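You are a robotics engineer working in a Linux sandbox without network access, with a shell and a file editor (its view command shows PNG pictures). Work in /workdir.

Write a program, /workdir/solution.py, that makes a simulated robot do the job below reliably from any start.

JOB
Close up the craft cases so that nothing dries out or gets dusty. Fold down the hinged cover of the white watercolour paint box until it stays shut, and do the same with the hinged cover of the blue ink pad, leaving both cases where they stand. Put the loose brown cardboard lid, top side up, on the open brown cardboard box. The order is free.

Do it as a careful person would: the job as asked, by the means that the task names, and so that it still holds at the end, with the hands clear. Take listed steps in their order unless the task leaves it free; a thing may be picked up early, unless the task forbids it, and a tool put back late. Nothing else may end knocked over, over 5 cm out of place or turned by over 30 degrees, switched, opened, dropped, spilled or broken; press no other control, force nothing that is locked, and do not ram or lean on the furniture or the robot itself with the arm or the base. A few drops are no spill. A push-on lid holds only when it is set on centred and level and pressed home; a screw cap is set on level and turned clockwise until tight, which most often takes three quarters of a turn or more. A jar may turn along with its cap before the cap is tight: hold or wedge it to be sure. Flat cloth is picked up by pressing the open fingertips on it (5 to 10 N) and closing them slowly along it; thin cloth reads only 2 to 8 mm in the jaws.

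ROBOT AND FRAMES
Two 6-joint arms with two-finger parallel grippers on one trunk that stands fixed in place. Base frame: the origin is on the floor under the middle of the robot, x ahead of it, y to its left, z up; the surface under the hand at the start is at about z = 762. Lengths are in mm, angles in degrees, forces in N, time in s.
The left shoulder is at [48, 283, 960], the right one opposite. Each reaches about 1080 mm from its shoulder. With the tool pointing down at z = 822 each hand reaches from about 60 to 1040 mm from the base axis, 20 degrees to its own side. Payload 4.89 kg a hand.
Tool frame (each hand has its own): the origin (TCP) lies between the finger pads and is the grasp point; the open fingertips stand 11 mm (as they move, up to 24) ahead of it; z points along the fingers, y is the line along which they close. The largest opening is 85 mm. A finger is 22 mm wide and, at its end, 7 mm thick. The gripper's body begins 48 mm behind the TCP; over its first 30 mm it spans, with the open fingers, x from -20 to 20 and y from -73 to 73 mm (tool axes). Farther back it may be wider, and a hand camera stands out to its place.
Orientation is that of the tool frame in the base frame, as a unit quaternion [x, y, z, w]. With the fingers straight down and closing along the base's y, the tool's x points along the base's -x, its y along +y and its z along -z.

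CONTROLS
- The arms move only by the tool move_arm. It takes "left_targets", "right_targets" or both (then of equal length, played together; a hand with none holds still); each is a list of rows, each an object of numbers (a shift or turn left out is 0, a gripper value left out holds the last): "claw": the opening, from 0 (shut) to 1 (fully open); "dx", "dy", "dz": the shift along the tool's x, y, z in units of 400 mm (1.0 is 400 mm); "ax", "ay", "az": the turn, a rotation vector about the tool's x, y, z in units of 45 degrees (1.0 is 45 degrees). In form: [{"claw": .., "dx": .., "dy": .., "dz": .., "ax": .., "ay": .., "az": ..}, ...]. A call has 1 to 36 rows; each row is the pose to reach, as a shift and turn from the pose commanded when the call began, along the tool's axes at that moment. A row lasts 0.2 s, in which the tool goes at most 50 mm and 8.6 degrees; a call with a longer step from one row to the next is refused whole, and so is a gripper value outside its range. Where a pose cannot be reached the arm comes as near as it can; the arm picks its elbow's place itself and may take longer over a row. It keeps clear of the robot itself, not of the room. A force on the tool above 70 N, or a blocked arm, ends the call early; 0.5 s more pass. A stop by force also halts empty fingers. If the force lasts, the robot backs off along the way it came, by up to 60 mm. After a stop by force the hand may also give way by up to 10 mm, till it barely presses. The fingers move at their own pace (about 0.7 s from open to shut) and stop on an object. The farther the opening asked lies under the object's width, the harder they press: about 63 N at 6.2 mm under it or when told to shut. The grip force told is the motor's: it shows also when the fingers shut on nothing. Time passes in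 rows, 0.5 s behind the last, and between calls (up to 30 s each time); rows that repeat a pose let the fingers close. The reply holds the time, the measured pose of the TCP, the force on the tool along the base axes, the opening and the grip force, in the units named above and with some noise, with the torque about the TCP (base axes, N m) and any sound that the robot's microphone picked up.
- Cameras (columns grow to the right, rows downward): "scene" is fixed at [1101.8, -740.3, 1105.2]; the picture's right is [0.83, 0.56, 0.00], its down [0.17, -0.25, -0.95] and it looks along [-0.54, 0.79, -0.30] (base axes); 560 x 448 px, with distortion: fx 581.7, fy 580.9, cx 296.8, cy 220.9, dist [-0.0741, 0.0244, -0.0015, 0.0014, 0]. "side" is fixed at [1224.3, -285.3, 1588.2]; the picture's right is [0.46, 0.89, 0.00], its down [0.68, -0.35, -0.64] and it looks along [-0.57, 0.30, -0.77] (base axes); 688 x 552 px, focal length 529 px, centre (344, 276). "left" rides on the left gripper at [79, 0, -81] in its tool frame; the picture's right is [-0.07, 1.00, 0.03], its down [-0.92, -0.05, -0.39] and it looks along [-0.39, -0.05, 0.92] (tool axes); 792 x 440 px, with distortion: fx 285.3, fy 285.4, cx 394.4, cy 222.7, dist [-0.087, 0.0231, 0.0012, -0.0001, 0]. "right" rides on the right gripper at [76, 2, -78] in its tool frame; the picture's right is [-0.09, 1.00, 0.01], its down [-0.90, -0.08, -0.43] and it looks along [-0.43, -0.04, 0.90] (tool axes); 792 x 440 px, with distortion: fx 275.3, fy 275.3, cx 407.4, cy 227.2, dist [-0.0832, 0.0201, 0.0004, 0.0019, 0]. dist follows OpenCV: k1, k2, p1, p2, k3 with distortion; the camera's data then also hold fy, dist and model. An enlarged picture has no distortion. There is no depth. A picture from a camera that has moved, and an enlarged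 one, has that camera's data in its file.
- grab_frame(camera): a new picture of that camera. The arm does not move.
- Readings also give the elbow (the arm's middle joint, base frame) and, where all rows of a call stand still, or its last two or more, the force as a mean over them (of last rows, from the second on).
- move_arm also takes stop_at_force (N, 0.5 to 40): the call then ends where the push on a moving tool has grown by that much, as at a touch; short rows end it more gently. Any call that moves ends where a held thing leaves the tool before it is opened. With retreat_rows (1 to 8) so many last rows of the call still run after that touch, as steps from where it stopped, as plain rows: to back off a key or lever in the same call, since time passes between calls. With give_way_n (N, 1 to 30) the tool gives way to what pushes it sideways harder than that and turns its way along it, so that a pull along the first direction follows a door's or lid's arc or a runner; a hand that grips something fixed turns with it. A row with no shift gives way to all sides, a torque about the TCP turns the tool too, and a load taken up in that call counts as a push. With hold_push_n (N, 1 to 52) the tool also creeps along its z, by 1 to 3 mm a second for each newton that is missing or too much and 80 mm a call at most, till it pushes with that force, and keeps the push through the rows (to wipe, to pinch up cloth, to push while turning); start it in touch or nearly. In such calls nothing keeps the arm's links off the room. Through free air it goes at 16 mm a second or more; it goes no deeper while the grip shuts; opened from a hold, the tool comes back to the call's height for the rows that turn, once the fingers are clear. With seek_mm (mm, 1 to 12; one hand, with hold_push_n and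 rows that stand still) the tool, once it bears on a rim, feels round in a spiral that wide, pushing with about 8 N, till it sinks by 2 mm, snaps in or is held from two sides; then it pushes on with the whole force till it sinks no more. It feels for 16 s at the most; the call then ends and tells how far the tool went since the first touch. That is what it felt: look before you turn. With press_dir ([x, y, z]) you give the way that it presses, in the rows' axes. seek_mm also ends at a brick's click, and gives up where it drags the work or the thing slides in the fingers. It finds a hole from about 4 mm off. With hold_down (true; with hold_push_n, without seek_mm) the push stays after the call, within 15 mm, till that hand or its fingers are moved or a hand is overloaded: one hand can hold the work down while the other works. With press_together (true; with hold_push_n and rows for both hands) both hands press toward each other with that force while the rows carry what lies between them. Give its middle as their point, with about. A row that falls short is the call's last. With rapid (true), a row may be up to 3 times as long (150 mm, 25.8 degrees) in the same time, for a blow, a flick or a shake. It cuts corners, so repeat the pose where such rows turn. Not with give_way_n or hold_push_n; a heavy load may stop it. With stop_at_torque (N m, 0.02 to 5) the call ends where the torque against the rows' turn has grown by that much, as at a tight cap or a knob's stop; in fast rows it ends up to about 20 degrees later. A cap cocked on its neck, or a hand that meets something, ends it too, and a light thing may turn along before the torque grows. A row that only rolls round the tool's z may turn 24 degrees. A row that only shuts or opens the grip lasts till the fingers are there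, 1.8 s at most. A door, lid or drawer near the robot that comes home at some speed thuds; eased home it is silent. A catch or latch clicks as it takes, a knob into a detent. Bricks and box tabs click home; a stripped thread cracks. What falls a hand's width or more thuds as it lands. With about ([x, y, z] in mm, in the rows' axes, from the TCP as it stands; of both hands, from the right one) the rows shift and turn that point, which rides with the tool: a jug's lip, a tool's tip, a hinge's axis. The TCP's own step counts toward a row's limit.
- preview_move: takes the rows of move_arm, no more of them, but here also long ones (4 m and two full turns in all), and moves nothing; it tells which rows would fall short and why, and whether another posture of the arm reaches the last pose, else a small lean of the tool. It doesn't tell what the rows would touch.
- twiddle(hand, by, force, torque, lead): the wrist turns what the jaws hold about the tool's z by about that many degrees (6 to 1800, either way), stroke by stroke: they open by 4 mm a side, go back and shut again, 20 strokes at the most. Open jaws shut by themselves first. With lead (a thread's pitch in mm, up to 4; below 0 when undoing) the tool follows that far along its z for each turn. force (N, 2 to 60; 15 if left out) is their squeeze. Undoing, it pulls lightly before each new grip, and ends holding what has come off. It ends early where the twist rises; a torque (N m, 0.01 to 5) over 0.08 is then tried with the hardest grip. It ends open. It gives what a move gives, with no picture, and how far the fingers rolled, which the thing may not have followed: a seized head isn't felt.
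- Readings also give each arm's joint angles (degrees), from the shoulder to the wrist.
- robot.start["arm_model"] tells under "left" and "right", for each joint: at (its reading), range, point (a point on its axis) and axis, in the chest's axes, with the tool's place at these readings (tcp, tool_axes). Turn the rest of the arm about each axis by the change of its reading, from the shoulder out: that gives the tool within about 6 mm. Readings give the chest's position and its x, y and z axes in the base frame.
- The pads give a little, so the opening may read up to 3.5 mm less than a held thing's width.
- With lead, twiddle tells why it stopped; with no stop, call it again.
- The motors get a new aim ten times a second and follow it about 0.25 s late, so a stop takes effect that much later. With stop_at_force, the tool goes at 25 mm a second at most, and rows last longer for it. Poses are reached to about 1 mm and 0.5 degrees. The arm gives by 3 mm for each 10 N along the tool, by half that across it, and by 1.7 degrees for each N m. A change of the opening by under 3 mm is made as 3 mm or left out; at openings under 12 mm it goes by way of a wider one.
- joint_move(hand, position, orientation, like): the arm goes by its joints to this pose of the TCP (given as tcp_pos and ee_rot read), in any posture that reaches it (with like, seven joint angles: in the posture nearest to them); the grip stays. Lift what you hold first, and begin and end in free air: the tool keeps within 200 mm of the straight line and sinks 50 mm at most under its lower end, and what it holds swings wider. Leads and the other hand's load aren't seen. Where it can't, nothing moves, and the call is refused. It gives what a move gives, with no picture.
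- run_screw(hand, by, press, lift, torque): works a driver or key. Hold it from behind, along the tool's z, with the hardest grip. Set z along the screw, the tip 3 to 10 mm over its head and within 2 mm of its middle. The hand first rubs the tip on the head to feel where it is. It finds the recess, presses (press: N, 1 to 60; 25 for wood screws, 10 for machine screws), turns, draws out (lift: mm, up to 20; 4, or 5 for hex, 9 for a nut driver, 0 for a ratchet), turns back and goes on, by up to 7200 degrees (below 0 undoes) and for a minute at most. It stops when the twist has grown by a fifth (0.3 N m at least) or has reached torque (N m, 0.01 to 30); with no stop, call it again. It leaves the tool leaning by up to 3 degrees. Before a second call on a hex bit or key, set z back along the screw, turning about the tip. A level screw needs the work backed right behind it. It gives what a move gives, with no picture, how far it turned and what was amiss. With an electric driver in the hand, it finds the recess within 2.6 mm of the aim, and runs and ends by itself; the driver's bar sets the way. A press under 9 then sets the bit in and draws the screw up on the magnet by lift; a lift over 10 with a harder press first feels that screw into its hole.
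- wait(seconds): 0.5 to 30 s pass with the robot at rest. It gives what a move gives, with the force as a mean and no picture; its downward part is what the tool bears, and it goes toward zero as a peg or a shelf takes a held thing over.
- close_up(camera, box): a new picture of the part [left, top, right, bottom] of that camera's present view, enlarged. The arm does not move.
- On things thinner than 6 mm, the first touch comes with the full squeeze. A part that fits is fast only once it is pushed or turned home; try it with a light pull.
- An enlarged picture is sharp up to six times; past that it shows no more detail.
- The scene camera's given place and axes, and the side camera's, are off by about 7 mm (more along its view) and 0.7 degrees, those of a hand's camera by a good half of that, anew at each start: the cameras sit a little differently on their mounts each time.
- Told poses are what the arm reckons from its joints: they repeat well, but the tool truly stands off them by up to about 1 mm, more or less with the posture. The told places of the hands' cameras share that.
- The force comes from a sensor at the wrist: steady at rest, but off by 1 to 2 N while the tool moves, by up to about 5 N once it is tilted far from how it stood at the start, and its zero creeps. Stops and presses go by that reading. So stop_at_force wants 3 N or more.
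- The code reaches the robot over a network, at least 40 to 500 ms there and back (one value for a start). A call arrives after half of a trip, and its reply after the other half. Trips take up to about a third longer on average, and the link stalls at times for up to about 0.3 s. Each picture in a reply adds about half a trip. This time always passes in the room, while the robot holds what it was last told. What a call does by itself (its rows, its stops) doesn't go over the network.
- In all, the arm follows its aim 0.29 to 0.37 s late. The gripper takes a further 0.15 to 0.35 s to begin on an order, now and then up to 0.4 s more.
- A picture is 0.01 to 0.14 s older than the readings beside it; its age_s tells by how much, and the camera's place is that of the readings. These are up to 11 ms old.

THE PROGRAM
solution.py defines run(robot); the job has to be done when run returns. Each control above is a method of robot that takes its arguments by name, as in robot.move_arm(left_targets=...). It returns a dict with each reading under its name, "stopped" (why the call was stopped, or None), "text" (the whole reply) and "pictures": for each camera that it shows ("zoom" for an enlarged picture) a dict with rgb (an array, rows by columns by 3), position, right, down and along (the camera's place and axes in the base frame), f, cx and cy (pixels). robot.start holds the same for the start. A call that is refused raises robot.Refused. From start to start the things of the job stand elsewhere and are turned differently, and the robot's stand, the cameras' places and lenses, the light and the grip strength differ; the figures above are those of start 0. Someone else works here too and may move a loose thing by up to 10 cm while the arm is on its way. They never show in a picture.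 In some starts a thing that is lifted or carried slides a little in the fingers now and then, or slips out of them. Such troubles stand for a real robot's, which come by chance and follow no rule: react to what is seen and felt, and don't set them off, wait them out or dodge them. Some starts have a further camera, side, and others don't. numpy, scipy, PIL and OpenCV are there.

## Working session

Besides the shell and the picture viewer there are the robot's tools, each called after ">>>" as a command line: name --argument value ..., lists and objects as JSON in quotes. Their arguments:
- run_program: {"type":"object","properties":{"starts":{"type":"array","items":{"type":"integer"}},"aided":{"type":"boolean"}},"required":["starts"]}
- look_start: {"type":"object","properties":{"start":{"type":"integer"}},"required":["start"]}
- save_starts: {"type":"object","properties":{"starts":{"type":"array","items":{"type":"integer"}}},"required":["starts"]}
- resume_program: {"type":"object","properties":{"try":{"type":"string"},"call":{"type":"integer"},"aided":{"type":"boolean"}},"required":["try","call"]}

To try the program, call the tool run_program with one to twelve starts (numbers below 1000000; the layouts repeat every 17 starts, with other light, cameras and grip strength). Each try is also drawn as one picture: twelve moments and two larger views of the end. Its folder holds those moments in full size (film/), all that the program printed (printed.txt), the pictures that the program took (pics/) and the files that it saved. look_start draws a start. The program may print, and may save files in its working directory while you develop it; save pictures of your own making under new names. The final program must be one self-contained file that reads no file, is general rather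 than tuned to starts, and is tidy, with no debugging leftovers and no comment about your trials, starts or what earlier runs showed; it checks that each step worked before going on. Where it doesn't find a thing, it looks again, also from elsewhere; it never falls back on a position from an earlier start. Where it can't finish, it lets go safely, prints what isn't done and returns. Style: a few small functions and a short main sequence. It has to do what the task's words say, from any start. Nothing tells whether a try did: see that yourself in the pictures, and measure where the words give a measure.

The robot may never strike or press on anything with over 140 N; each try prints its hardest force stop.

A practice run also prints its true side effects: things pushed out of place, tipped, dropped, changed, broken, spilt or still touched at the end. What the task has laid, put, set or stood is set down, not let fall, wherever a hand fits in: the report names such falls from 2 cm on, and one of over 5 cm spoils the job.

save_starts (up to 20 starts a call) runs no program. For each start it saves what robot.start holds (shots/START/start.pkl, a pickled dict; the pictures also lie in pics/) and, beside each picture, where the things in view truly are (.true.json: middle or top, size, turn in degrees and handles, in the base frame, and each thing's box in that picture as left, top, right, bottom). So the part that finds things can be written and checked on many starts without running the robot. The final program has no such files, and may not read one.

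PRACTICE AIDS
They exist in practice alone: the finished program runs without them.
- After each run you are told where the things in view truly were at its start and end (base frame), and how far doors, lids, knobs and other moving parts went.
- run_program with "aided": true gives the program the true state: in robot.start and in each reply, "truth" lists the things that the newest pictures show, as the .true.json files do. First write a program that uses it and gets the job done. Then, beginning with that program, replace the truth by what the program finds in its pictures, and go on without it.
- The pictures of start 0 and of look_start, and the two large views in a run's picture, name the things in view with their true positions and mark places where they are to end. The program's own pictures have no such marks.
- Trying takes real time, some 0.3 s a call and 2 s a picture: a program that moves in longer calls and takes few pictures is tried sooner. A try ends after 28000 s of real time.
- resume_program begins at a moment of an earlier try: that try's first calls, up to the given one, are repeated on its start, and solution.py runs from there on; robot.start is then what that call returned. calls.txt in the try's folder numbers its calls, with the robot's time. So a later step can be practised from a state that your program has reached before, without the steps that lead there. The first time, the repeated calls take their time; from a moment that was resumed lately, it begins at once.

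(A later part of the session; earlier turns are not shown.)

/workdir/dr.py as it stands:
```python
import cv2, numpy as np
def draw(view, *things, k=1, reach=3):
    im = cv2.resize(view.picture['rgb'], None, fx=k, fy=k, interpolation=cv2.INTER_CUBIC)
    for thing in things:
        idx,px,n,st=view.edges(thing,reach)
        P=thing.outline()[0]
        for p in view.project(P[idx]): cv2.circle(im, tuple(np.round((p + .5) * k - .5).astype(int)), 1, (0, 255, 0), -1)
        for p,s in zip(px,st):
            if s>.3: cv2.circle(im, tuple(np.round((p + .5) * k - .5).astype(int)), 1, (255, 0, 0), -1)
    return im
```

View /workdir/v/a.png

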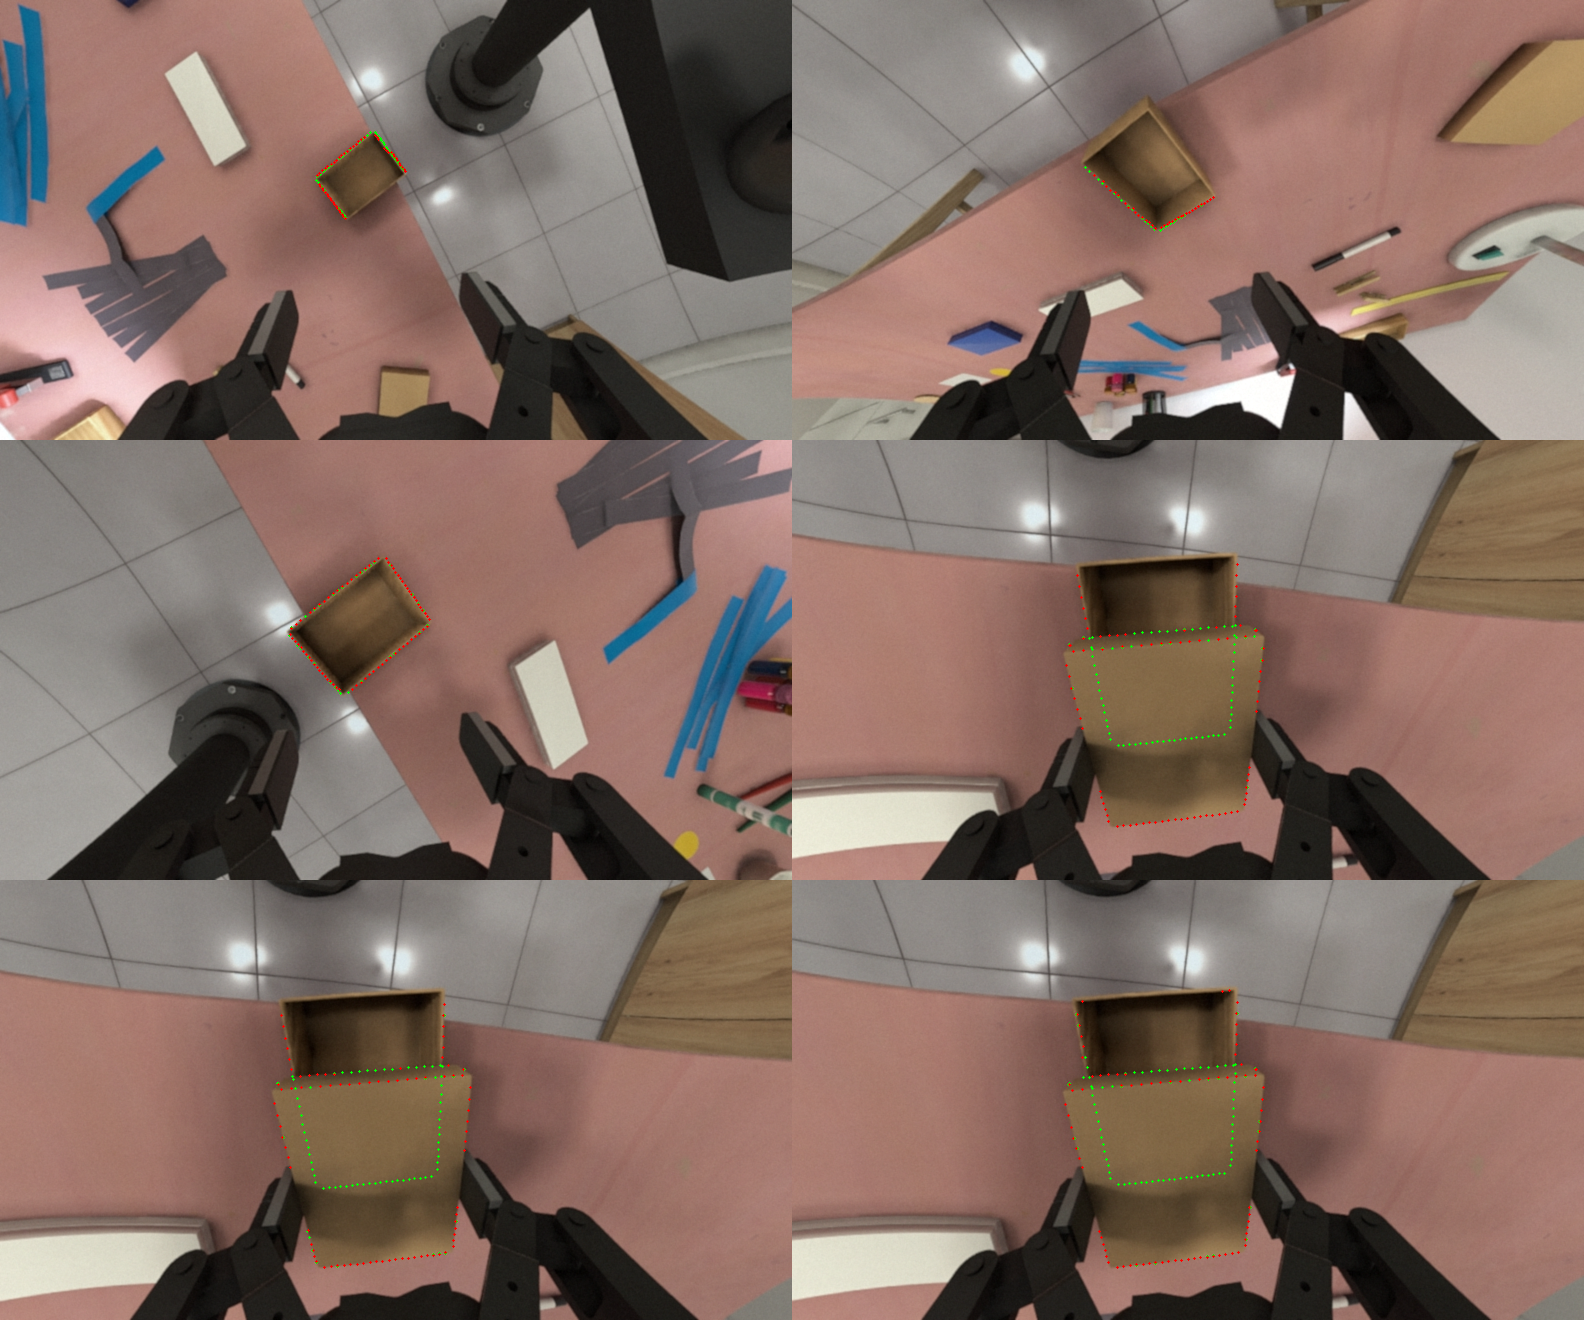

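```bash
cd /workdir && cat -n final.py | sed -n 1,360p
```

```text
     1	"""Shut the ink pad and the paint box, and put the cardboard lid on its box.
     2	
     3	Lengths are in mm, angles in degrees. Poses are 4 x 4 frames; a hand's frame has its origin
     4	at the TCP, z back along the fingers, y along their closing line and x away from the camera.
     5	"""
     6	from dataclasses import dataclass, replace
     7	from itertools import product
     8	
     9	import cv2
    10	import numpy as np
    11	from numpy.linalg import inv, norm
    12	from scipy.spatial.transform import Rotation
    13	
    14	TOOL_SIGNS = np.array([-1.0, 1.0, -1.0])
    15	FULLY_OPEN = 85.0
    16	ROUGH_TABLE = 762.0
    17	MOUNT_SPREAD = np.array([3, 3, 6, 0.35, 0.35, 0.35])
    18	MIN_SUPPORT = 0.45
    19	TRIES = 8
    20	LOOKOUTS = [(590, -170), (660, -400), (670, 30), (590, 250), (650, 480)]
    21	MORE_LOOKOUTS = [(540, -50), (780, -260), (570, -520), (780, 40), (540, 400), (600, 620), (760, 320)]
    22	
    23	
    24	class Setback(Exception):
    25	    """A step did not go as planned; it can be tried again after a new look."""
    26	
    27	
    28	class GiveUp(Exception):
    29	    """A part of the job cannot be finished."""
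    30	
    31	
    32	# Geometry
    33	
    34	def frame(x=0.0, y=0.0, z=0.0, yaw=0.0, pitch=0.0, roll=0.0, order='ZYX'):
    35	    pose = np.eye(4)
    36	    pose[:3, :3] = Rotation.from_euler(order, [yaw, pitch, roll], degrees=True).as_matrix()
    37	    pose[:3, 3] = x, y, z
    38	    return pose
    39	
    40	
    41	def numbers(pose, order='ZYX'):
    42	    """The arguments of frame() that give this pose."""
    43	    return np.r_[pose[:3, 3], Rotation.from_matrix(pose[:3, :3]).as_euler(order, degrees=True)]
    44	
    45	
    46	def between(start, end, step):
    47	    """Even steps from one pose to another. Leaning about the base's axes keeps the wrist on a straight line."""
    48	    start, end = numbers(start, 'zyx'), numbers(end, 'zyx')
    49	    count = max(norm((end - start)[:3]) / step, norm((end - start)[3:], 1) / min(step, 8))
    50	    return [frame(*values, 'zyx') for values in np.linspace(start, end, int(count) + 2)[1:]]
    51	
    52	
    53	def carry(pose, points):
    54	    return points @ pose[:3, :3].T + pose[:3, 3]
    55	
    56	
    57	def nearest_yaw(yaw, wanted):
    58	    """The given yaw or its opposite, whichever is nearer to the wanted one."""
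    59	    return wanted + (yaw - wanted + 90) % 180 - 90
    60	
    61	
    62	def cube_edges():
    63	    """Points on the edges of the cube from -1 to 1, and the edges' directions there."""
    64	    edges = [(np.roll([t, a, b], axis), np.eye(3)[axis])
    65	             for axis, a, b, t in product(range(3), (-1, 1), (-1, 1), np.linspace(-0.9, 0.9, 20))
    66	             if axis < 2 or abs(t) < 0.1]
    67	    return map(np.array, zip(*edges))
    68	
    69	
    70	EDGE_POINTS, EDGE_WAYS = cube_edges()
    71	
    72	
    73	@dataclass
    74	class Thing:
    75	    """A block standing on (x, y, z). A case also has a cover, hinged along its +y side and open by that angle."""
    76	    name: str
    77	    colour: str
    78	    usual_size: tuple
    79	    hollow: bool = False
    80	    hinged: bool = False
    81	    all_edges: bool = False
    82	    cover: float = 0.0
    83	    scale: float = 1.0
    84	    x: float = 0.0
    85	    y: float = 0.0
    86	    z: float = ROUGH_TABLE
    87	    yaw: float = 0.0
    88	    pitch: float = 0.0
    89	    roll: float = 0.0
    90	
    91	    @property
    92	    def size(self):
    93	        return self.scale * np.array(self.usual_size)
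    94	
    95	    @property
    96	    def foot(self):
    97	        return frame(self.x, self.y, self.z, self.yaw, self.pitch, self.roll)
    98	
    99	    @property
   100	    def top(self):
   101	        return self.foot @ frame(z=self.size[2])
   102	
   103	    def lip(self, angle):
   104	        """The frame in the middle of the cover's free edge, on its outer face."""
   105	        _, wide, high = self.size
   106	        return self.top @ frame(y=wide / 2, roll=-angle) @ frame(y=-wide, z=high + 1)
   107	
   108	    def put(self, foot):
   109	        return replace(self, **dict(zip(('x', 'y', 'z', 'yaw', 'pitch', 'roll'), numbers(foot))))
   110	
   111	    def blocks(self):
   112	        """The middle frame and half sizes of each part."""
   113	        tops = [self.top, self.lip(self.cover) @ frame(y=self.size[1] / 2)] if self.hinged else [self.top]
   114	        return [(top @ frame(z=-self.size[2] / 2), self.size / 2) for top in tops]
   115	
   116	    def outline(self):
   117	        blocks = self.blocks()
   118	        return (np.vstack([carry(middle, EDGE_POINTS * half) for middle, half in blocks]),
   119	                np.vstack([EDGE_WAYS @ middle[:3, :3].T for middle, _ in blocks]))
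   120	
   121	
   122	INK_PAD = Thing('ink pad', 'blue', (110, 71, 7), hinged=True, yaw=-90)
   123	PAINT_BOX = Thing('paint box', 'white', (164, 66, 7), hinged=True, yaw=-90)
   124	BOX = Thing('cardboard box', 'brown', (100, 70, 40), hollow=True)
   125	LID = Thing('cardboard lid', 'brown', (108, 78, 16))
   126	
   127	
   128	# Seeing
   129	
   130	class View:
   131	    """A hand camera's picture. mount corrects the camera's told place; screens are blocks that hide things."""
   132	
   133	    def __init__(self, picture, mount, screens):
   134	        self.picture, self.mount, self.screens = picture, mount, screens
   135	        self.axes = np.array([picture['right'], picture['down'], picture['along']])
   136	        smooth = cv2.GaussianBlur(picture['rgb'].astype(np.float32) / 255, (0, 0), 0.7)
   137	        self.lab = cv2.cvtColor(smooth, cv2.COLOR_RGB2Lab)
   138	
   139	    def project(self, points):
   140	        lens = self.picture
   141	        local = carry(frame(*self.mount), (points - lens['position']) @ self.axes.T)
   142	        x, y = np.moveaxis(local[..., :2] / np.maximum(local[..., 2:], 1), -1, 0)
   143	        k1, k2, p1, p2, k3 = lens.get('dist', np.zeros(5))
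   144	        r2 = np.minimum(x * x + y * y, 9)
   145	        gain = 1 + r2 * (k1 + r2 * (k2 + r2 * k3))
   146	        u = x * gain + 2 * p1 * x * y + p2 * (r2 + 2 * x * x)
   147	        v = y * gain + 2 * p2 * x * y + p1 * (r2 + 2 * y * y)
   148	        return np.stack([lens['cx'] + lens['f'] * u, lens['cy'] + lens.get('fy', lens['f']) * v], -1)
   149	
   150	    def colours(self, pixels):
   151	        return cv2.remap(self.lab, pixels.astype(np.float32), None, cv2.INTER_LINEAR, borderMode=cv2.BORDER_REPLICATE)
   152	
   153	    def sees(self, points, blocks=(), depth=1):
   154	        """Which points are in the picture with a free line of sight, out to depth times their distance."""
   155	        pixels = self.project(points)
   156	        seen = np.all((pixels > 3) & (pixels < np.array(self.lab.shape[1::-1]) - 4), -1)
   157	        eye = self.picture['position'] - self.mount[:3] @ self.axes
   158	        for middle, half in [*blocks, *self.screens]:
   159	            start, ray = carry(inv(middle), eye), (points - eye) @ middle[:3, :3] + 1e-9
   160	            a, b = (0.05 - half - start) / ray, (half - 0.05 - start) / ray
   161	            seen &= np.minimum(a, b).max(-1) > np.minimum(np.maximum(a, b).min(-1), depth)
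   162	        return seen
   163	
   164	    def edges(self, thing, reach):
   165	        """For each usable outline point: its index, the best edge pixel within reach mm, its normal and strength."""
   166	        (points, ways), blocks, count = thing.outline(), thing.blocks(), len(EDGE_POINTS)
   167	        silhouette = self.sees(points, blocks, np.inf)
   168	        on_top = np.r_[np.zeros(len(points) - count, bool), EDGE_POINTS[:, 2] == 1]
   169	        usable = silhouette | on_top & self.sees(points, blocks) if thing.all_edges else silhouette & on_top
   170	        index = np.flatnonzero(usable)
   171	        faint = 6 * (reach / 1.5) ** 1.5
   172	        reach = max(2.5, reach * self.picture['f'] / norm(points.mean(0) - self.picture['position']))
   173	        pixels = self.project(points[index])
   174	        if not len(index):
   175	            return index, pixels, pixels, np.zeros(0)
   176	        along = self.project(points[index] + ways[index]) - pixels
   177	        along /= norm(along, axis=1, keepdims=True)
   178	        normal = along[:, ::-1] * [1, -1]
   179	        normal *= np.sign(np.sum(normal * (pixels - self.project(points.mean(0))), 1, keepdims=True))
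   180	        steps = np.arange(-reach - 1, reach + 1.1, 0.25)
   181	        lines = pixels[:, None] + (steps[:, None] + 0.7) * normal[:, None]
   182	        strips = np.array([self.colours(lines + k * along[:, None]) for k in range(-2, 3)]) * [0.7, 1, 1]
   183	        slope = norm((strips[:, :, 6:] - strips[:, :, :-6]).mean(0), axis=2)
   184	        crest = slope[:, 1:-1] >= np.maximum(slope[:, :-2], slope[:, 2:])
   185	        peaks = crest * np.maximum(slope[:, 1:-1] - norm(strips[0] - strips[-1], axis=2)[:, 4:-4], 0)
   186	        strength = peaks ** 2 / (peaks ** 2 + faint) * np.exp(-(steps[4:-4] / reach) ** 2)
   187	        return index, lines[np.arange(len(index)), strength.argmax(1) + 4], normal, strength.max(1)
   188	
   189	
   190	def fit(thing, views, first_reach=10, calibrate=False, **spread):
   191	    """Draw the outline onto the pictures' edges by changing the named values (and, to calibrate, the mount).
   192	
   193	    Gives the fitted thing and, for each view, how well each outline point is supported (0 to 1).
   194	    """
   195	    def adopt(values):
   196	        if calibrate:
   197	            views[0].mount[:] = values[-6:] * MOUNT_SPREAD
   198	        return replace(thing, **{key: getattr(thing, key) + spread[key] * v for key, v in zip(spread, values)})
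   199	
   200	    def misses(values):
   201	        points = adopt(values).outline()[0]
   202	        return [np.sum((view.project(points[index]) - pixels) * normal, 1)
   203	                for view, (index, pixels, normal, _) in zip(views, found)]
   204	
   205	    values = np.r_[np.zeros(len(spread)), views[0].mount / MOUNT_SPREAD if calibrate else []]
   206	    unit = np.eye(len(values))
   207	    for reach in np.geomspace(first_reach, 1.5, 7):
   208	        fitted = adopt(values)
   209	        found = [view.edges(fitted, reach) for view in views]
   210	        strength, miss = np.concatenate([edges[3] for edges in found]), np.concatenate(misses(values))
   211	        slopes = np.array([np.concatenate(misses(values + 0.01 * nudge)) - miss for nudge in unit]) / 0.01
   212	        step = np.zeros(len(values))
   213	        for width in np.geomspace(2 * reach, 0.3 * reach, 6):
   214	            weighted = slopes * strength / (1 + ((miss + step @ slopes) / width) ** 2) / 3
   215	            step = -np.linalg.solve(weighted @ slopes.T + unit, weighted @ miss + values)
   216	        values = values + step
   217	    fitted = adopt(values)
   218	    return fitted, [view.edges(fitted, 1.5)[3] for view in views]
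   219	
   220	
   221	def has_colour(lab, colour):
   222	    light, red, yellow = np.moveaxis(lab, -1, 0)
   223	    if colour == 'blue':
   224	        return (yellow < -4) & (red > -0.1 * yellow - 3)
   225	    if colour == 'white':
   226	        return (np.hypot(red, yellow) < 24) & (light > 45)
   227	    return (yellow > np.minimum(0.2 * light, 3 * (97 - light))) & (yellow > 0.9 * red - 2) & (red > -15)
   228	
   229	
   230	def looks_like(thing, view):
   231	    """Whether the top has the thing's colour and, for cardboard, is plain (lid) or shows an inside (box)."""
   232	    grid = np.stack(np.meshgrid(np.linspace(-0.42, 0.42, 42), np.linspace(-0.4, 0.4, 30), 0), -1)[:, :, 0]
   233	    points = carry(thing.top, grid * thing.size)
   234	    lab, seen = view.colours(view.project(points)), view.sees(points)
   235	    if seen.mean() < 0.8 or has_colour(lab, thing.colour)[seen].mean() < 0.2:
   236	        return False
   237	    shade = np.log(lab[..., 0] + 15)
   238	    patchy = np.abs(shade - cv2.GaussianBlur(shade, (0, 0), 3))[seen].mean() > 0.019
   239	    return thing.hinged or patchy == thing.hollow
   240	
   241	
   242	def rectangles(thing, view, centre, span):
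   243	    """The three likeliest places, within span of centre, of a rectangle with the size and colour of the thing's top."""
   244	    cell, n = 2.0, int(span / 2) + 50
   245	    grid = cell * np.stack(np.meshgrid(np.arange(-n, n + 1), np.arange(-n, n + 1), 0), -1)[:, :, 0]
   246	    plane = grid + [centre[0], centre[1], thing.top[2, 3]]
   247	    lab = view.colours(view.project(plane))
   248	    coloured = np.float32(has_colour(lab, thing.colour) & view.sees(plane))
   249	    half = np.round(thing.size[:2] / 2 / cell).astype(int)
   250	    yaws, scores = np.arange(0.0, 180, 5), []
   251	    for yaw in yaws:
   252	        turn = cv2.getRotationMatrix2D((n, n), yaw, 1)
   253	        turned = cv2.warpAffine(lab, turn, coloured.shape)
   254	        slope = [norm(cv2.Sobel(turned, -1, 1 - k, k), axis=2) / 8 for k in (0, 1)]
   255	        score = np.minimum(0.3 + 2.3 * cv2.blur(cv2.warpAffine(coloured, turn, coloured.shape), tuple(2 * half)), 1)
   256	        for k, length in enumerate([(1, 2 * half[1]), (2 * half[0], 1)]):
   257	            straight = np.maximum(slope[k] - 2 * slope[1 - k], 0)
   258	            side = cv2.blur(cv2.dilate(straight / (straight + 2), np.ones((3, 3))), length)
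   259	            side = np.maximum(side, 0.9 * cv2.dilate(side, np.ones((5, 5)))).clip(0)
   260	            score *= (np.roll(side, half[k], 1 - k) * np.roll(side, -half[k], 1 - k)) ** 0.25
   261	        scores.append(cv2.warpAffine(score, turn, coloured.shape, flags=cv2.WARP_INVERSE_MAP))
   262	    best, best_yaw = np.max(scores, 0) * (norm(grid, axis=2) < span), yaws[np.argmax(scores, 0)]
   263	    for _ in range(3):
   264	        peak = np.unravel_index(best.argmax(), best.shape)
   265	        yield best[peak], thing.put(frame(*plane[peak][:2], thing.z, nearest_yaw(best_yaw[peak], thing.yaw)))
   266	        best[norm(plane - plane[peak], axis=2) < 35] = 0
   267	
   268	
   269	def sightings(thing, views, span=290, centre=None):
   270	    """The distinct places at which any of the pictures seems to show the thing, the likeliest first."""
   271	    ranked = [(score, place, view) for view in views for score, place in
   272	              rectangles(thing, view, view.picture['position'] + [130, 0, 0] if centre is None else centre, span)]
   273	    places = []
   274	    for score, place, view in sorted(ranked, key=lambda entry: -entry[0]):
   275	        if score > 0.4 and all(gap(place, other) > 70 for other in places) and looks_like(place, view):
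   276	            places.append(place)
   277	    return places
   278	
   279	
   280	def refine(guess, views, reach, mount):
   281	    """Fit a rough guess to pictures from several sides. All but the thin-rimmed box also calibrate the camera."""
   282	    views[0].mount[:] = mount
   283	    spread = {'x': 15, 'y': 15, 'z': 10, 'yaw': 5}
   284	    if guess.hollow:
   285	        return fit(fit(guess, views, reach, **spread)[0], views, 6, **spread)
   286	    guess, _ = fit(guess, views, reach, calibrate=True, scale=0.04, **spread)
   287	    spread.update({'cover': 10} if guess.hinged else {'pitch': 8, 'roll': 8})
   288	    return fit(guess, views, 0.4 * reach, calibrate=True, scale=0.04, **spread)
   289	
   290	
   291	def postures(place, eye):
   292	    """The ways a thing sighted from eye may stand: a cover at any angle, cardboard at any height or leaning."""
   293	    if place.hinged:
   294	        ways = (0, 2), (0, 50), (0, 75), (0, 100), (0, 125), (0, 180), (180, 100), (180, 180)
   295	        return [replace(place, yaw=place.yaw + turn, cover=cover, all_edges=True) for turn, cover in ways]
   296	    ways = [(rise, 0, 0) for rise in range(-20, 41, 6)]
   297	    if not place.hollow:
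   298	        ways += [(ROUGH_TABLE + 20 - place.z, *lean) for lean in ((22, 0), (-22, 0), (0, 32), (0, -32))]
   299	    top = place.top[:3, 3]
   300	    ray = (top - eye) / (top - eye)[2]
   301	    return [place.put(frame(*(top + rise * ray), place.yaw, pitch, roll) @ frame(z=-place.size[2]))
   302	            for rise, pitch, roll in ways]
   303	
   304	
   305	def recognise(place, views):
   306	    """The best supported fit of a thing sighted in the first picture, or None."""
   307	    guesses = postures(place, views[0].picture['position'])
   308	    mount = views[0].mount.copy()
   309	    best, _ = max((refine(guess, views, reach, mount) for guess in guesses for reach in (25, 10)), key=evidence)
   310	    found, support = refine(replace(best, all_edges=best.cover > 20), views, 10, mount)
   311	    if all(map(is_supported, support)) and abs(found.scale - 1) < 0.12:
   312	        return found
   313	    views[0].mount[:] = mount
   314	    return None
   315	
   316	
   317	def evidence(fitted):
   318	    return np.sum(np.concatenate(fitted[1]) - MIN_SUPPORT)
   319	
   320	
   321	def gap(thing, other):
   322	    return norm(thing.top[:3, 3] - other.top[:3, 3])
   323	
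   324	
   325	def is_supported(support):
   326	    return np.sum(support) > MIN_SUPPORT * max(len(support), 20)
   327	
   328	
   329	def confirm(thing, *views, **spread):
   330	    """The thing as new pictures show it, provided that it is still about where it was."""
   331	    found, support = fit(thing, views, x=5, y=5, yaw=3, **spread)
   332	    if not all(map(is_supported, support)) or gap(found, thing) > 12:
   333	        raise Setback(f'the {thing.name} is not where it was expected')
   334	    return found
   335	
   336	
   337	# Moving
   338	
   339	class Hand:
   340	    def __init__(self, robot, side):
   341	        self.robot, self.side, self.reply = robot, side, robot.start
   342	        self.aim = self.pose
   343	        self.mount = np.zeros(6)
   344	        self.eye = carry(inv(self.pose), np.array(robot.start['pictures'][side]['position']))
   345	        self.shoulder = np.add(robot.start['arm_model'][side]['point'][0], robot.start['chest position'])
   346	
   347	    def read(self, name):
   348	        return np.array(self.reply[f'{self.side}_{name}'], float)
   349	
   350	    @property
   351	    def pose(self):
   352	        pose = frame(*self.read('tcp_pos'))
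   353	        pose[:3, :3] = Rotation.from_quat(self.read('ee_rot')).as_matrix() * TOOL_SIGNS
   354	        return pose
   355	
   356	    def row(self, pose, opening):
   357	        change = inv(self.aim) @ pose
   358	        shift = change[:3, 3] * TOOL_SIGNS / 400
   359	        turn = Rotation.from_matrix(change[:3, :3]).as_rotvec(degrees=True) * TOOL_SIGNS / 45
   360	        row = dict(zip(('dx', 'dy', 'dz', 'ax', 'ay', 'az'), map(float, [*shift, *turn])))
```

```bash
cd /workdir && cat -n final.py | sed -n 360,720p; cat debug.py; cat ed.py; cat sm.py; cat rv.py
```

```text
   360	        row = dict(zip(('dx', 'dy', 'dz', 'ax', 'ay', 'az'), map(float, [*shift, *turn])))
   361	        return row if opening is None else {**row, 'claw': float(min(opening / FULLY_OPEN, 1))}
   362	
   363	    def move(self, *poses, step=40.0, opening=None, **options):
   364	        """Go through the poses at step mm a row; false if the move was stopped or fell short."""
   365	        path = [pose for start, end in zip((self.aim, *poses), poses) for pose in between(start, end, step)]
   366	        for first in range(0, len(path), 36):
   367	            part = path[first:first + 36]
   368	            rows = [self.row(pose, opening) for pose in part]
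   369	            self.reply = self.robot.move_arm(**{f'{self.side}_targets': rows}, **options)
   370	            pressing = abs(self.read('contact_force')[2]) > 4
   371	            error = np.zeros(6) if pressing else numbers(inv(part[-1]) @ self.pose)
   372	            if self.reply['stopped'] or norm(error) > 8:
   373	                self.aim = self.pose
   374	                return False
   375	            # Rows count from the commanded pose, which is not told: keep the estimate of it near the readings.
   376	            self.aim = part[-1] @ frame(*(error if norm(error) > 3 else error / 4))
   377	        return True
   378	
   379	    def go(self, *poses, **options):
   380	        """A move that the next step depends on."""
   381	        if not self.move(*poses, **options):
   382	            raise Setback('the hand met resistance, lost its hold or could not reach')
   383	
   384	    def ease(self, *poses, step=4.0, force=4.0):
   385	        """Move slowly where nothing should resist."""
   386	        self.go(*poses, step=step, stop_at_force=force)
   387	
   388	    def grip(self, opening):
   389	        self.move(self.aim, opening=opening)
   390	
   391	    def withdraw(self):
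   392	        """Back off along the fingers, then rise clear of everything on the table."""
   393	        if self.aim[2, 3] < ROUGH_TABLE + 140:
   394	            back = self.aim @ frame(z=50)
   395	            self.move(back, step=12)
   396	            above = frame(back[0, 3], back[1, 3], ROUGH_TABLE + 190, numbers(back)[3])
   397	            self.move(self.leaned(above, above[:3, 3]))
   398	
   399	    def park(self):
   400	        self.withdraw()
   401	        rest = frame(450, 1.25 * self.shoulder[1], 1020)
   402	        if norm(self.aim - rest) > 10:
   403	            self.move(rest, opening=FULLY_OPEN)
   404	
   405	    def distance(self, x, y):
   406	        return np.hypot(x - self.shoulder[0], y - self.shoulder[1])
   407	
   408	    def bearing(self, x, y):
   409	        return np.degrees(np.arctan2(y - self.shoulder[1], x - self.shoulder[0]))
   410	
   411	    def leaned(self, pose, pivot, least=0):
   412	        """The pose, leaned about pivot toward the robot until the wrist is within the arm's reach."""
   413	        outward = frame(*pivot, self.bearing(*pivot[:2]))
   414	        for angle in range(least, 50, 2):
   415	            leaned = outward @ frame(pitch=-angle) @ inv(outward) @ pose
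   416	            x, y, z = carry(leaned, np.array([0, 0, 242])) - self.shoulder
   417	            if np.hypot(np.sqrt(max(x * x + y * y - 134 ** 2, 0)) - 100, z) < 803:
   418	                break
   419	        return leaned
   420	
   421	    def look(self):
   422	        picture = self.robot.grab_frame(camera=self.side)['pictures'][self.side]
   423	        spread = self.read('opening') / 2
   424	        tip = np.interp(spread, [0, 22, 42], [25, 22, 13])
   425	        parts = [(0, -80, (21, 75, 32))]
   426	        for side in (-1, 1):
   427	            parts += [(side * (spread + 9), tip - 25, (14, 11, 25)), (side * (spread + 15), -50, (21, 25, 25))]
   428	        gripper = [(self.pose @ frame(y=y, z=-ahead), np.array(half)) for y, ahead, half in parts]
   429	        return View(picture, self.mount, gripper)
   430	
   431	    def look_at(self, point, distance, turn, pitch):
   432	        camera = frame(*point, self.bearing(*point[:2]) + turn, pitch - 15) @ frame(z=distance, pitch=15)
   433	        self.move(self.leaned(camera @ frame(*-self.eye), point, 8 if turn else 0), opening=FULLY_OPEN)
   434	        return self.look()
   435	
   436	
   437	def nearest_hand(hands, *things):
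   438	    """The hand that reaches the things best; the other one gets out of its way."""
   439	    chosen, other = sorted(hands, key=lambda hand: max(hand.distance(thing.x, thing.y) for thing in things))
   440	    other.park()
   441	    return chosen
   442	
   443	
   444	# Finding
   445	
   446	def survey(hands, lookouts):
   447	    """Pictures of the table from high above."""
   448	    for hand in hands:
   449	        hand.park()
   450	    views = []
   451	    for x, y in lookouts:
   452	        hand = min(hands, key=lambda hand: hand.distance(x, y))
   453	        hand.move(frame(x, y, 1080))
   454	        views.append(hand.look())
   455	    return views
   456	
   457	
   458	def places_to_try(hands, thing):
   459	    """Where the thing was last seen, then whatever looks like it in new pictures from more and more places."""
   460	    if thing.x:
   461	        yield thing
   462	    for lookouts in (LOOKOUTS, MORE_LOOKOUTS):
   463	        yield from sightings(replace(thing, z=ROUGH_TABLE), survey(hands, lookouts))[:3]
   464	
   465	
   466	def measure(hand, thing):
   467	    """The thing as three close pictures show it, or None. It is looked at twice if it moves meanwhile."""
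   468	    point = thing.top[:3, 3] + [0, 0, 30 * thing.hinged]
   469	    for rank in (0, 0, 1):
   470	        side = np.copysign(90, numbers(hand.aim)[3] - hand.bearing(*point[:2]))
   471	        views = [hand.look_at(point, 310, side, 15)]
   472	        places = sightings(thing, views, 170, point)
   473	        if len(places) <= rank:
   474	            break
   475	        point[:2] = places[rank].x, places[rank].y
   476	        views += [hand.look_at(point, 200, 0, -18), hand.look_at(point, 190, -side, 15)]
   477	        found = recognise(places[rank], views)
   478	        if found:
   479	            return found
   480	    return None
   481	
   482	
   483	def locate(hands, thing, *others):
   484	    """The hand to use for the things, and the first one as it stands now."""
   485	    for place in places_to_try(hands, thing):
   486	        hand = nearest_hand(hands, place, *others)
   487	        found = measure(hand, place)
   488	        if found:
   489	            return hand, found
   490	    raise GiveUp(f'the {thing.name} was not found')
   491	
   492	
   493	# The hinged covers
   494	
   495	def bend_cover(hand, case):
   496	    """Take the upright cover loosely between the fingers and turn it, so that the case is not shoved along."""
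   497	    half_turn = nearest_yaw(case.yaw, hand.bearing(case.x, case.y)) - case.yaw
   498	
   499	    def fork(angle, back=0):
   500	        pose = case.lip(angle) @ frame(z=-4.5, roll=106) @ frame(z=back - 7, yaw=half_turn)
   501	        return hand.leaned(pose, pose[:3, 3])
   502	
   503	    hand.go(fork(case.cover, 80), fork(case.cover, 45), opening=45)
   504	    case = confirm(case, hand.look(), cover=2)
   505	    hand.ease(fork(case.cover), step=5)
   506	    hand.grip(12.5)
   507	    try:
   508	        hand.ease(*[fork(angle) for angle in np.linspace(case.cover, 60, 9)], step=3, force=7)
   509	    finally:
   510	        hand.grip(25)
   511	    hand.go(fork(60, 50), step=10)
   512	    return replace(case, cover=60)
   513	
   514	
   515	def fingertips_on(hand, case, angle, inset, lift=0):
   516	    """The pose with both fingertips, 70 mm apart, at the height of the cover's lip and inset from it."""
   517	    lip = case.lip(angle)[:3, 3]
   518	    x, y, z = lip + inset * case.foot[:3, 1]
   519	    return hand.leaned(frame(x, y, z + 17 + lift, nearest_yaw(case.yaw + 90, hand.bearing(case.x, case.y))), lip)
   520	
   521	
   522	def lay_cover(hand, case):
   523	    """Push the leaning cover down until it rests on its catch."""
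   524	    angles = np.linspace(case.cover + 15, 12, 7)
   525	    hand.go(fingertips_on(hand, case, angles[0], 22, 30), opening=70)
   526	    hand.ease(*[fingertips_on(hand, case, angle, 22, -angle / 6) for angle in angles], step=5, force=7)
   527	
   528	
   529	def latch_cover(hand, case):
   530	    """Press on the lip harder and harder until the catch clicks; the spread fingers cushion the snap."""
   531	    hand.go(fingertips_on(hand, case, case.cover, 6, 30), opening=70)
   532	    case = confirm(case, hand.look())
   533	    hand.move(fingertips_on(hand, case, case.cover, 6, 6), fingertips_on(hand, case, 0, 6, -3), step=3, stop_at_force=3)
   534	    for force in (12, 24, 35, 43, 49, 54, 59, 61):
   535	        if 'click' in str(hand.reply.get('heard')):
   536	            break
   537	        shift = (hand.read('contact_force') - [0, 0, force]) / [5, 5, 2.4]
   538	        hand.move(frame(*shift) @ hand.aim, step=1.5)
   539	
   540	
   541	def shut_case(hands, case):
   542	    pressed = False
   543	    for attempt in range(TRIES + 1):
   544	        hand, case = locate(hands, case)
   545	        if case.cover < 1.7 and pressed:
   546	            return
   547	        if attempt == TRIES or case.cover > 140:
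   548	            raise GiveUp(f'its cover is still open by {case.cover:.0f} degrees')
   549	        try:
   550	            if case.cover > 20:
   551	                lay_cover(hand, bend_cover(hand, case) if case.cover > 68 else case)
   552	            else:
   553	                latch_cover(hand, case)
   554	                pressed = True
   555	        except Setback as setback:
   556	            print(f'Looking again: {setback}.')
   557	        hand.withdraw()
   558	
   559	
   560	# The cardboard lid
   561	
   562	def squeeze_lightly(hand, width):
   563	    """Narrow the grip until the fingers just hold the lid, and tell its width."""
   564	    felt = False
   565	    for opening in np.arange(width + 0.75, width - 3.6, -0.25):
   566	        hand.grip(opening + 3.2)  # the gripper only takes steps of over 3 mm
   567	        hand.grip(opening)
   568	        if felt:
   569	            return opening + 0.9
   570	        felt = hand.read('finger_force') > 0.6
   571	    raise Setback('the fingers did not feel the lid')
   572	
   573	
   574	def make_room(hand, lid, box):
   575	    """Where no finger fits between the lid and the box, push the lid past the box, to the middle of the arm's range."""
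   576	    x, y, z = carry(inv(lid.top), box.outline()[0]).T
   577	    beside = x[(abs(y) < FULLY_OPEN / 2 + 13) & (z > 15)]
   578	    if np.any(abs(beside) < 16):
   579	        way = np.copysign(1, carry(inv(lid.top), hand.shoulder + [650, 0, 0])[0])
   580	        behind = lid.foot @ frame(x=-way * (lid.size[0] / 2 + 18), z=31)
   581	        hand.go(behind @ frame(z=60), opening=30)
   582	        hand.ease(behind, behind @ frame(x=way * (max(way * beside) + 35)))
   583	        raise Setback('the lid lay too close to the box')
   584	
   585	
   586	def pick_lid(hand, lid):
   587	    """Take the lid by its long sides; gives the lid as it is then held."""
   588	    hand.go(lid.top @ frame(z=70), opening=FULLY_OPEN)
   589	    views = [hand.look()]
   590	    for height in (22, 2):
   591	        lid = confirm(lid, *views, z=3, scale=0.02)
   592	        hand.ease(lid.top @ frame(z=height), force=3)
   593	        views.append(hand.look())
   594	    lid = confirm(lid, *views, z=3, scale=0.02)
   595	    x, y, z, yaw, _, _ = numbers(inv(hand.pose) @ lid.foot)
   596	    if abs(y) > 4 or abs(yaw) > 6:
   597	        raise Setback('the lid is not between the fingers')
   598	    scale = squeeze_lightly(hand, lid.size[1]) / lid.usual_size[1]
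   599	    return replace(lid, all_edges=True, scale=scale).put(hand.pose @ frame(x, 0, z))
   600	
   601	
   602	def find_in_hand(lid, view):
   603	    """The held lid as the picture shows it; it may have slid or tipped between the fingers."""
   604	    spread = {'first_reach': 3, 'z': 3, 'pitch': 5, 'roll': 1}
   605	    fits = [fit(lid.put(lid.foot @ frame(x, 0, z, pitch=pitch)), [view], x=3, y=3, yaw=2, **spread)
   606	            for x, z, pitch in product(range(-12, 13, 4), (0, -4), (0, -8, 8))]
   607	    return confirm(max(fits, key=evidence)[0], view, **spread)
   608	
   609	
   610	def seat_lid(hand, lid, box, in_hand):
   611	    """Hook one corner of the lid over the box, draw it snug, then level the lid and lower it."""
   612	    corner = frame(-lid.size[0] / 2 + 3, lid.size[1] / 2 - 3)
   613	
   614	    def held(tilt, out, height):
   615	        return box.top @ corner @ frame(-out, out, height, 0, -5.5 * tilt, -7.5 * tilt) @ inv(corner) @ inv(in_hand)
   616	
   617	    hand.go(held(1, 4, 5), step=8)
   618	    hand.ease(held(1, 4, -6), step=3, force=3)
   619	    hand.ease(held(1, -3, -6), held(1, -2, -6), held(0, -2, -6), step=2)
   620	    hand.move(held(0, -2, 2.5 - lid.size[2]), step=1.5, stop_at_force=3)
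   621	
   622	
   623	def put_back(hand, box, spot, in_hand):
   624	    """Lift the held lid off the box and set it down on the table."""
   625	    lifted = frame(z=box.top[2, 3] + 10 - (hand.aim @ in_hand)[2, 3]) @ hand.aim
   626	    down = frame(spot.x, spot.y, spot.z, nearest_yaw(spot.yaw, 0)) @ inv(in_hand)
   627	    if hand.move(lifted, step=10) and hand.move(frame(z=box.size[2] + 7) @ down, step=25):
   628	        hand.move(down, step=4, stop_at_force=3)
   629	
   630	
   631	def fit_lid(hand, lid, box, free_spot):
   632	    """Carry the lid low to the box and seat it; if that fails while it is held, set it down again."""
   633	    lid = lid.put(lid.foot @ frame(yaw=nearest_yaw(lid.yaw, hand.bearing(lid.x, lid.y)) - lid.yaw))
   634	    make_room(hand, lid, box)
   635	    lid = pick_lid(hand, lid)
   636	    in_hand = inv(hand.pose) @ lid.foot
   637	    easy_yaw = 0.75 * hand.bearing(box.x, box.y) + 0.25 * lid.yaw
   638	    box = replace(box, scale=lid.scale, yaw=nearest_yaw(box.yaw, easy_yaw))
   639	    try:
   640	        hand.go(frame(z=max(box.top[2, 3] + 7 - lid.z, 20)) @ hand.aim, step=10)
   641	        hand.go(box.top @ frame(x=35, z=7) @ inv(in_hand), step=25)
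   642	        view = hand.look()
   643	        held = find_in_hand(lid.put(hand.pose @ in_hand), view)
   644	        view.screens += held.blocks()
   645	        seat_lid(hand, held, confirm(box, view, z=3), inv(hand.pose) @ held.foot)
   646	    except Setback:
   647	        if 'left the tool' not in str(hand.reply['stopped']):
   648	            put_back(hand, box, free_spot, in_hand)
   649	        raise
   650	
   651	
   652	def is_level(lid):
   653	    return np.hypot(lid.pitch, lid.roll) < 3
   654	
   655	
   656	def is_seated(lid, box):
   657	    """Whether the lid is level with its rim down over the box, which may have been shifted meanwhile."""
   658	    sunk = (box.top[2, 3] - lid.z) / lid.size[2]
   659	    return is_level(lid) and 0.45 < sunk < 1.2 and gap(lid, box) < 120 and lid.scale > 0.94 * box.scale
   660	
   661	
   662	def cap_box(hands, lid, box):
   663	    free_spot = lid
   664	    for attempt in range(TRIES + 1):
   665	        hand, lid = locate(hands, lid, box)
   666	        if is_seated(lid, box):
   667	            return
   668	        if attempt == TRIES:
   669	            raise GiveUp('the lid does not sit on the box')
   670	        if is_level(lid) and lid.z < box.z + 15:
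   671	            free_spot = lid
   672	            hand, box = locate(hands, replace(box, scale=lid.scale), lid)
   673	        try:
   674	            fit_lid(hand, lid, box, free_spot)
   675	        except Setback as setback:
   676	            print(f'Looking again: {setback}.')
   677	        finally:
   678	            hand.grip(FULLY_OPEN)
   679	        lid = replace(lid, x=hand.pose[0, 3], y=hand.pose[1, 3], z=box.z + 15)
   680	        hand.withdraw()
   681	
   682	
   683	def run(robot):
   684	    hands = [Hand(robot, 'left'), Hand(robot, 'right')]
   685	    views = survey(hands, LOOKOUTS)
   686	    for task, things in ((shut_case, [INK_PAD]), (shut_case, [PAINT_BOX]), (cap_box, [LID, BOX])):
   687	        try:
   688	            task(hands, *[(sightings(thing, views) or [thing])[0] for thing in things])
   689	        except (GiveUp, robot.Refused) as reason:
   690	            print(f'Not done: the {things[-1].name} is not closed ({reason}).')
   691	    for hand in hands:
   692	        hand.park()


# ---- debug hooks
import pickle, time as _time
np.set_printoptions(precision=1, suppress=True, linewidth=200)
_VIEWS = []
def log(*a): print(*a, file=open('log.txt', 'a'))
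def _t(t): return None if t is None else f'{t.name[-7:]} ({t.x:.1f},{t.y:.1f},{t.z:.1f}) yaw {t.yaw:.1f} pr {t.pitch:.1f},{t.roll:.1f} sc {t.scale:.3f} cov {t.cover:.1f}'
_look, _move, _recognise, _confirm, _fit = Hand.look, Hand.move, recognise, confirm, fit
def _l(s):
    v = _look(s); v.n = len(_VIEWS)
    _VIEWS.append(dict(side=s.side, picture=v.picture, screens=list(v.screens), pose=s.pose, mount=s.mount.copy()))
    return v
def _m(s, *p, **k):
    ok = _move(s, *p, **k); r = s.reply
    log('   mv', s.side[0], r['time'], numbers(s.pose), 'err', numbers(inv(p[-1]) @ s.pose)[:3], 'F', s.read('contact_force'), 'o', k.get('opening') and round(float(k['opening']), 2), s.read('opening'), s.read('finger_force'), (r['stopped'] or '')[28:70], r.get('heard', ''), 'REACH' * ('out of reach' in r['text']))
    return ok
_SUP = {}
def fit(thing, views, *a, **k):
    f, s = _fit(thing, views, *a, **k); _SUP[id(f)] = _SUP['last'] = (f, [round(float(np.sum(x) / max(len(x), 1)), 2) for x in s], [len(x) for x in s]); return f, s
def recognise(place, views):
    t0 = _time.process_time(); m = _recognise(place, views)
    _VIEWS[views[0].n].setdefault('calls', []).append(('recognise', dict(vars(place)), [v.n for v in views], m and dict(vars(m)), views[0].mount.copy()))
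    log('REC', place.name, [v.n for v in views], m and (_t(m), _SUP[id(m)][1]), views[0].mount, round(_time.process_time() - t0, 1))
    return m
_sightings = sightings
def sightings(thing, views, *a):
    t0 = _time.process_time(); m = _sightings(thing, views, *a)
    _VIEWS[views[0].n].setdefault('calls', []).append(('sight', dict(vars(thing)), [v.n for v in views], a, [dict(vars(x)) for x in m]))
    log('SIGHT', thing.name, [v.n for v in views], [(round(x.x), round(x.y), round(x.yaw)) for x in m])
    return m
def confirm(thing, *views, **k):
    view = views[-1]
    screens = list(view.screens)
    try: return _confirm(thing, *views, **k)
    finally: _VIEWS[view.n].setdefault('calls', []).append(('confirm', dict(vars(thing)), [v.n for v in views], k, dict(vars(_SUP['last'][0])), screens)); log('CONF', view.n, _t(_SUP['last'][0]), _SUP['last'][1:], 'd', numbers(inv(thing.top) @ _SUP['last'][0].top))
Hand.look, Hand.move = _l, _m
_run = run
def run(robot):
    try: _run(robot)
    finally: pickle.dump(_VIEWS, open('views.pkl', 'wb'))
class Ed:
    def __init__(s,p='final.py'): s.p=p; s.s=open(p).read()
    def r(s,a,b):
        assert s.s.count(a)==1,(s.s.count(a),a)
        s.s=s.s.replace(a,b)
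    def between(s,a,b,new):
        i=s.s.index(a); j=s.s.index(b,i+1) if b else len(s.s)
        s.s=s.s[:i]+new+s.s[j:]
    def save(s):
        open(s.p,'w').write(s.s)
        open('solution.py','w').write(open('final.py').read()+open('debug.py').read())
import sys,glob,re
for d in sorted(glob.glob(f'/workdir/runs/{sys.argv[1]}*'),key=lambda d:int(d.split('start')[1])):
    L=open(d+'/log.txt').read().split('\n')
    cov=[m.group(1) for l in L if re.match('REC (ink|paint)',l) and (m:=re.search(r'cov (\S+)\'',l))]
    F=[abs(float(m.group(1).split()[2])) for l in L if (m:=re.search(r' F \[(.*?)\]',l))]
    sup=[float(x) for l in L if l.startswith('CONF') for x in re.search(r'\(\[(.*?)\]',l).group(1).split(',')]
    print(d.split('/')[-1],'cov',' '.join(cov),'| clicks',sum('click' in l for l in L),'thud',sum('thud' in l for l in L),'Fmax',max(F),'None',sum(l.startswith('REC') and 'None' in l for l in L),'nosight',sum(l.startswith('SIGHT') and l.endswith('[]') for l in L),'lidREC',sum(l.startswith('REC cardboard lid') for l in L),'reach',sum('REACH' in l for l in L),'minsup',sorted(sup)[:2])
from final import *
import pickle, glob
from dr import draw
from mont import mont
np.set_printoptions(precision=1, suppress=True, linewidth=200)
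def runviews(name):
    return pickle.load(open(glob.glob(f'/workdir/runs/{name}/views.pkl')[-1],'rb'))
def mkv(v,mount=None,screens=None): return View(v['picture'],v['mount'].copy() if mount is None else mount,list(v['screens'] if screens is None else screens))
def T(d): return Thing(**{k:x for k,x in d.items() if k in Thing.__dataclass_fields__})
def show(name,ns,k=1):
    W=runviews(name); ims=[]
    for n in ns:
        v=W[n]; th=[]; m=None
        for w in W:
            for c in w.get('calls',[]):
                if c[0]=='confirm' and n==c[2][-1]: th.append(T(c[4]))
                if c[0]=='recognise' and n in c[2] and c[3]: th.append(T(c[3])); m=c[4]
        ims.append(draw(mkv(v,m),*th,k=k,reach=1.5))
    return ims
```

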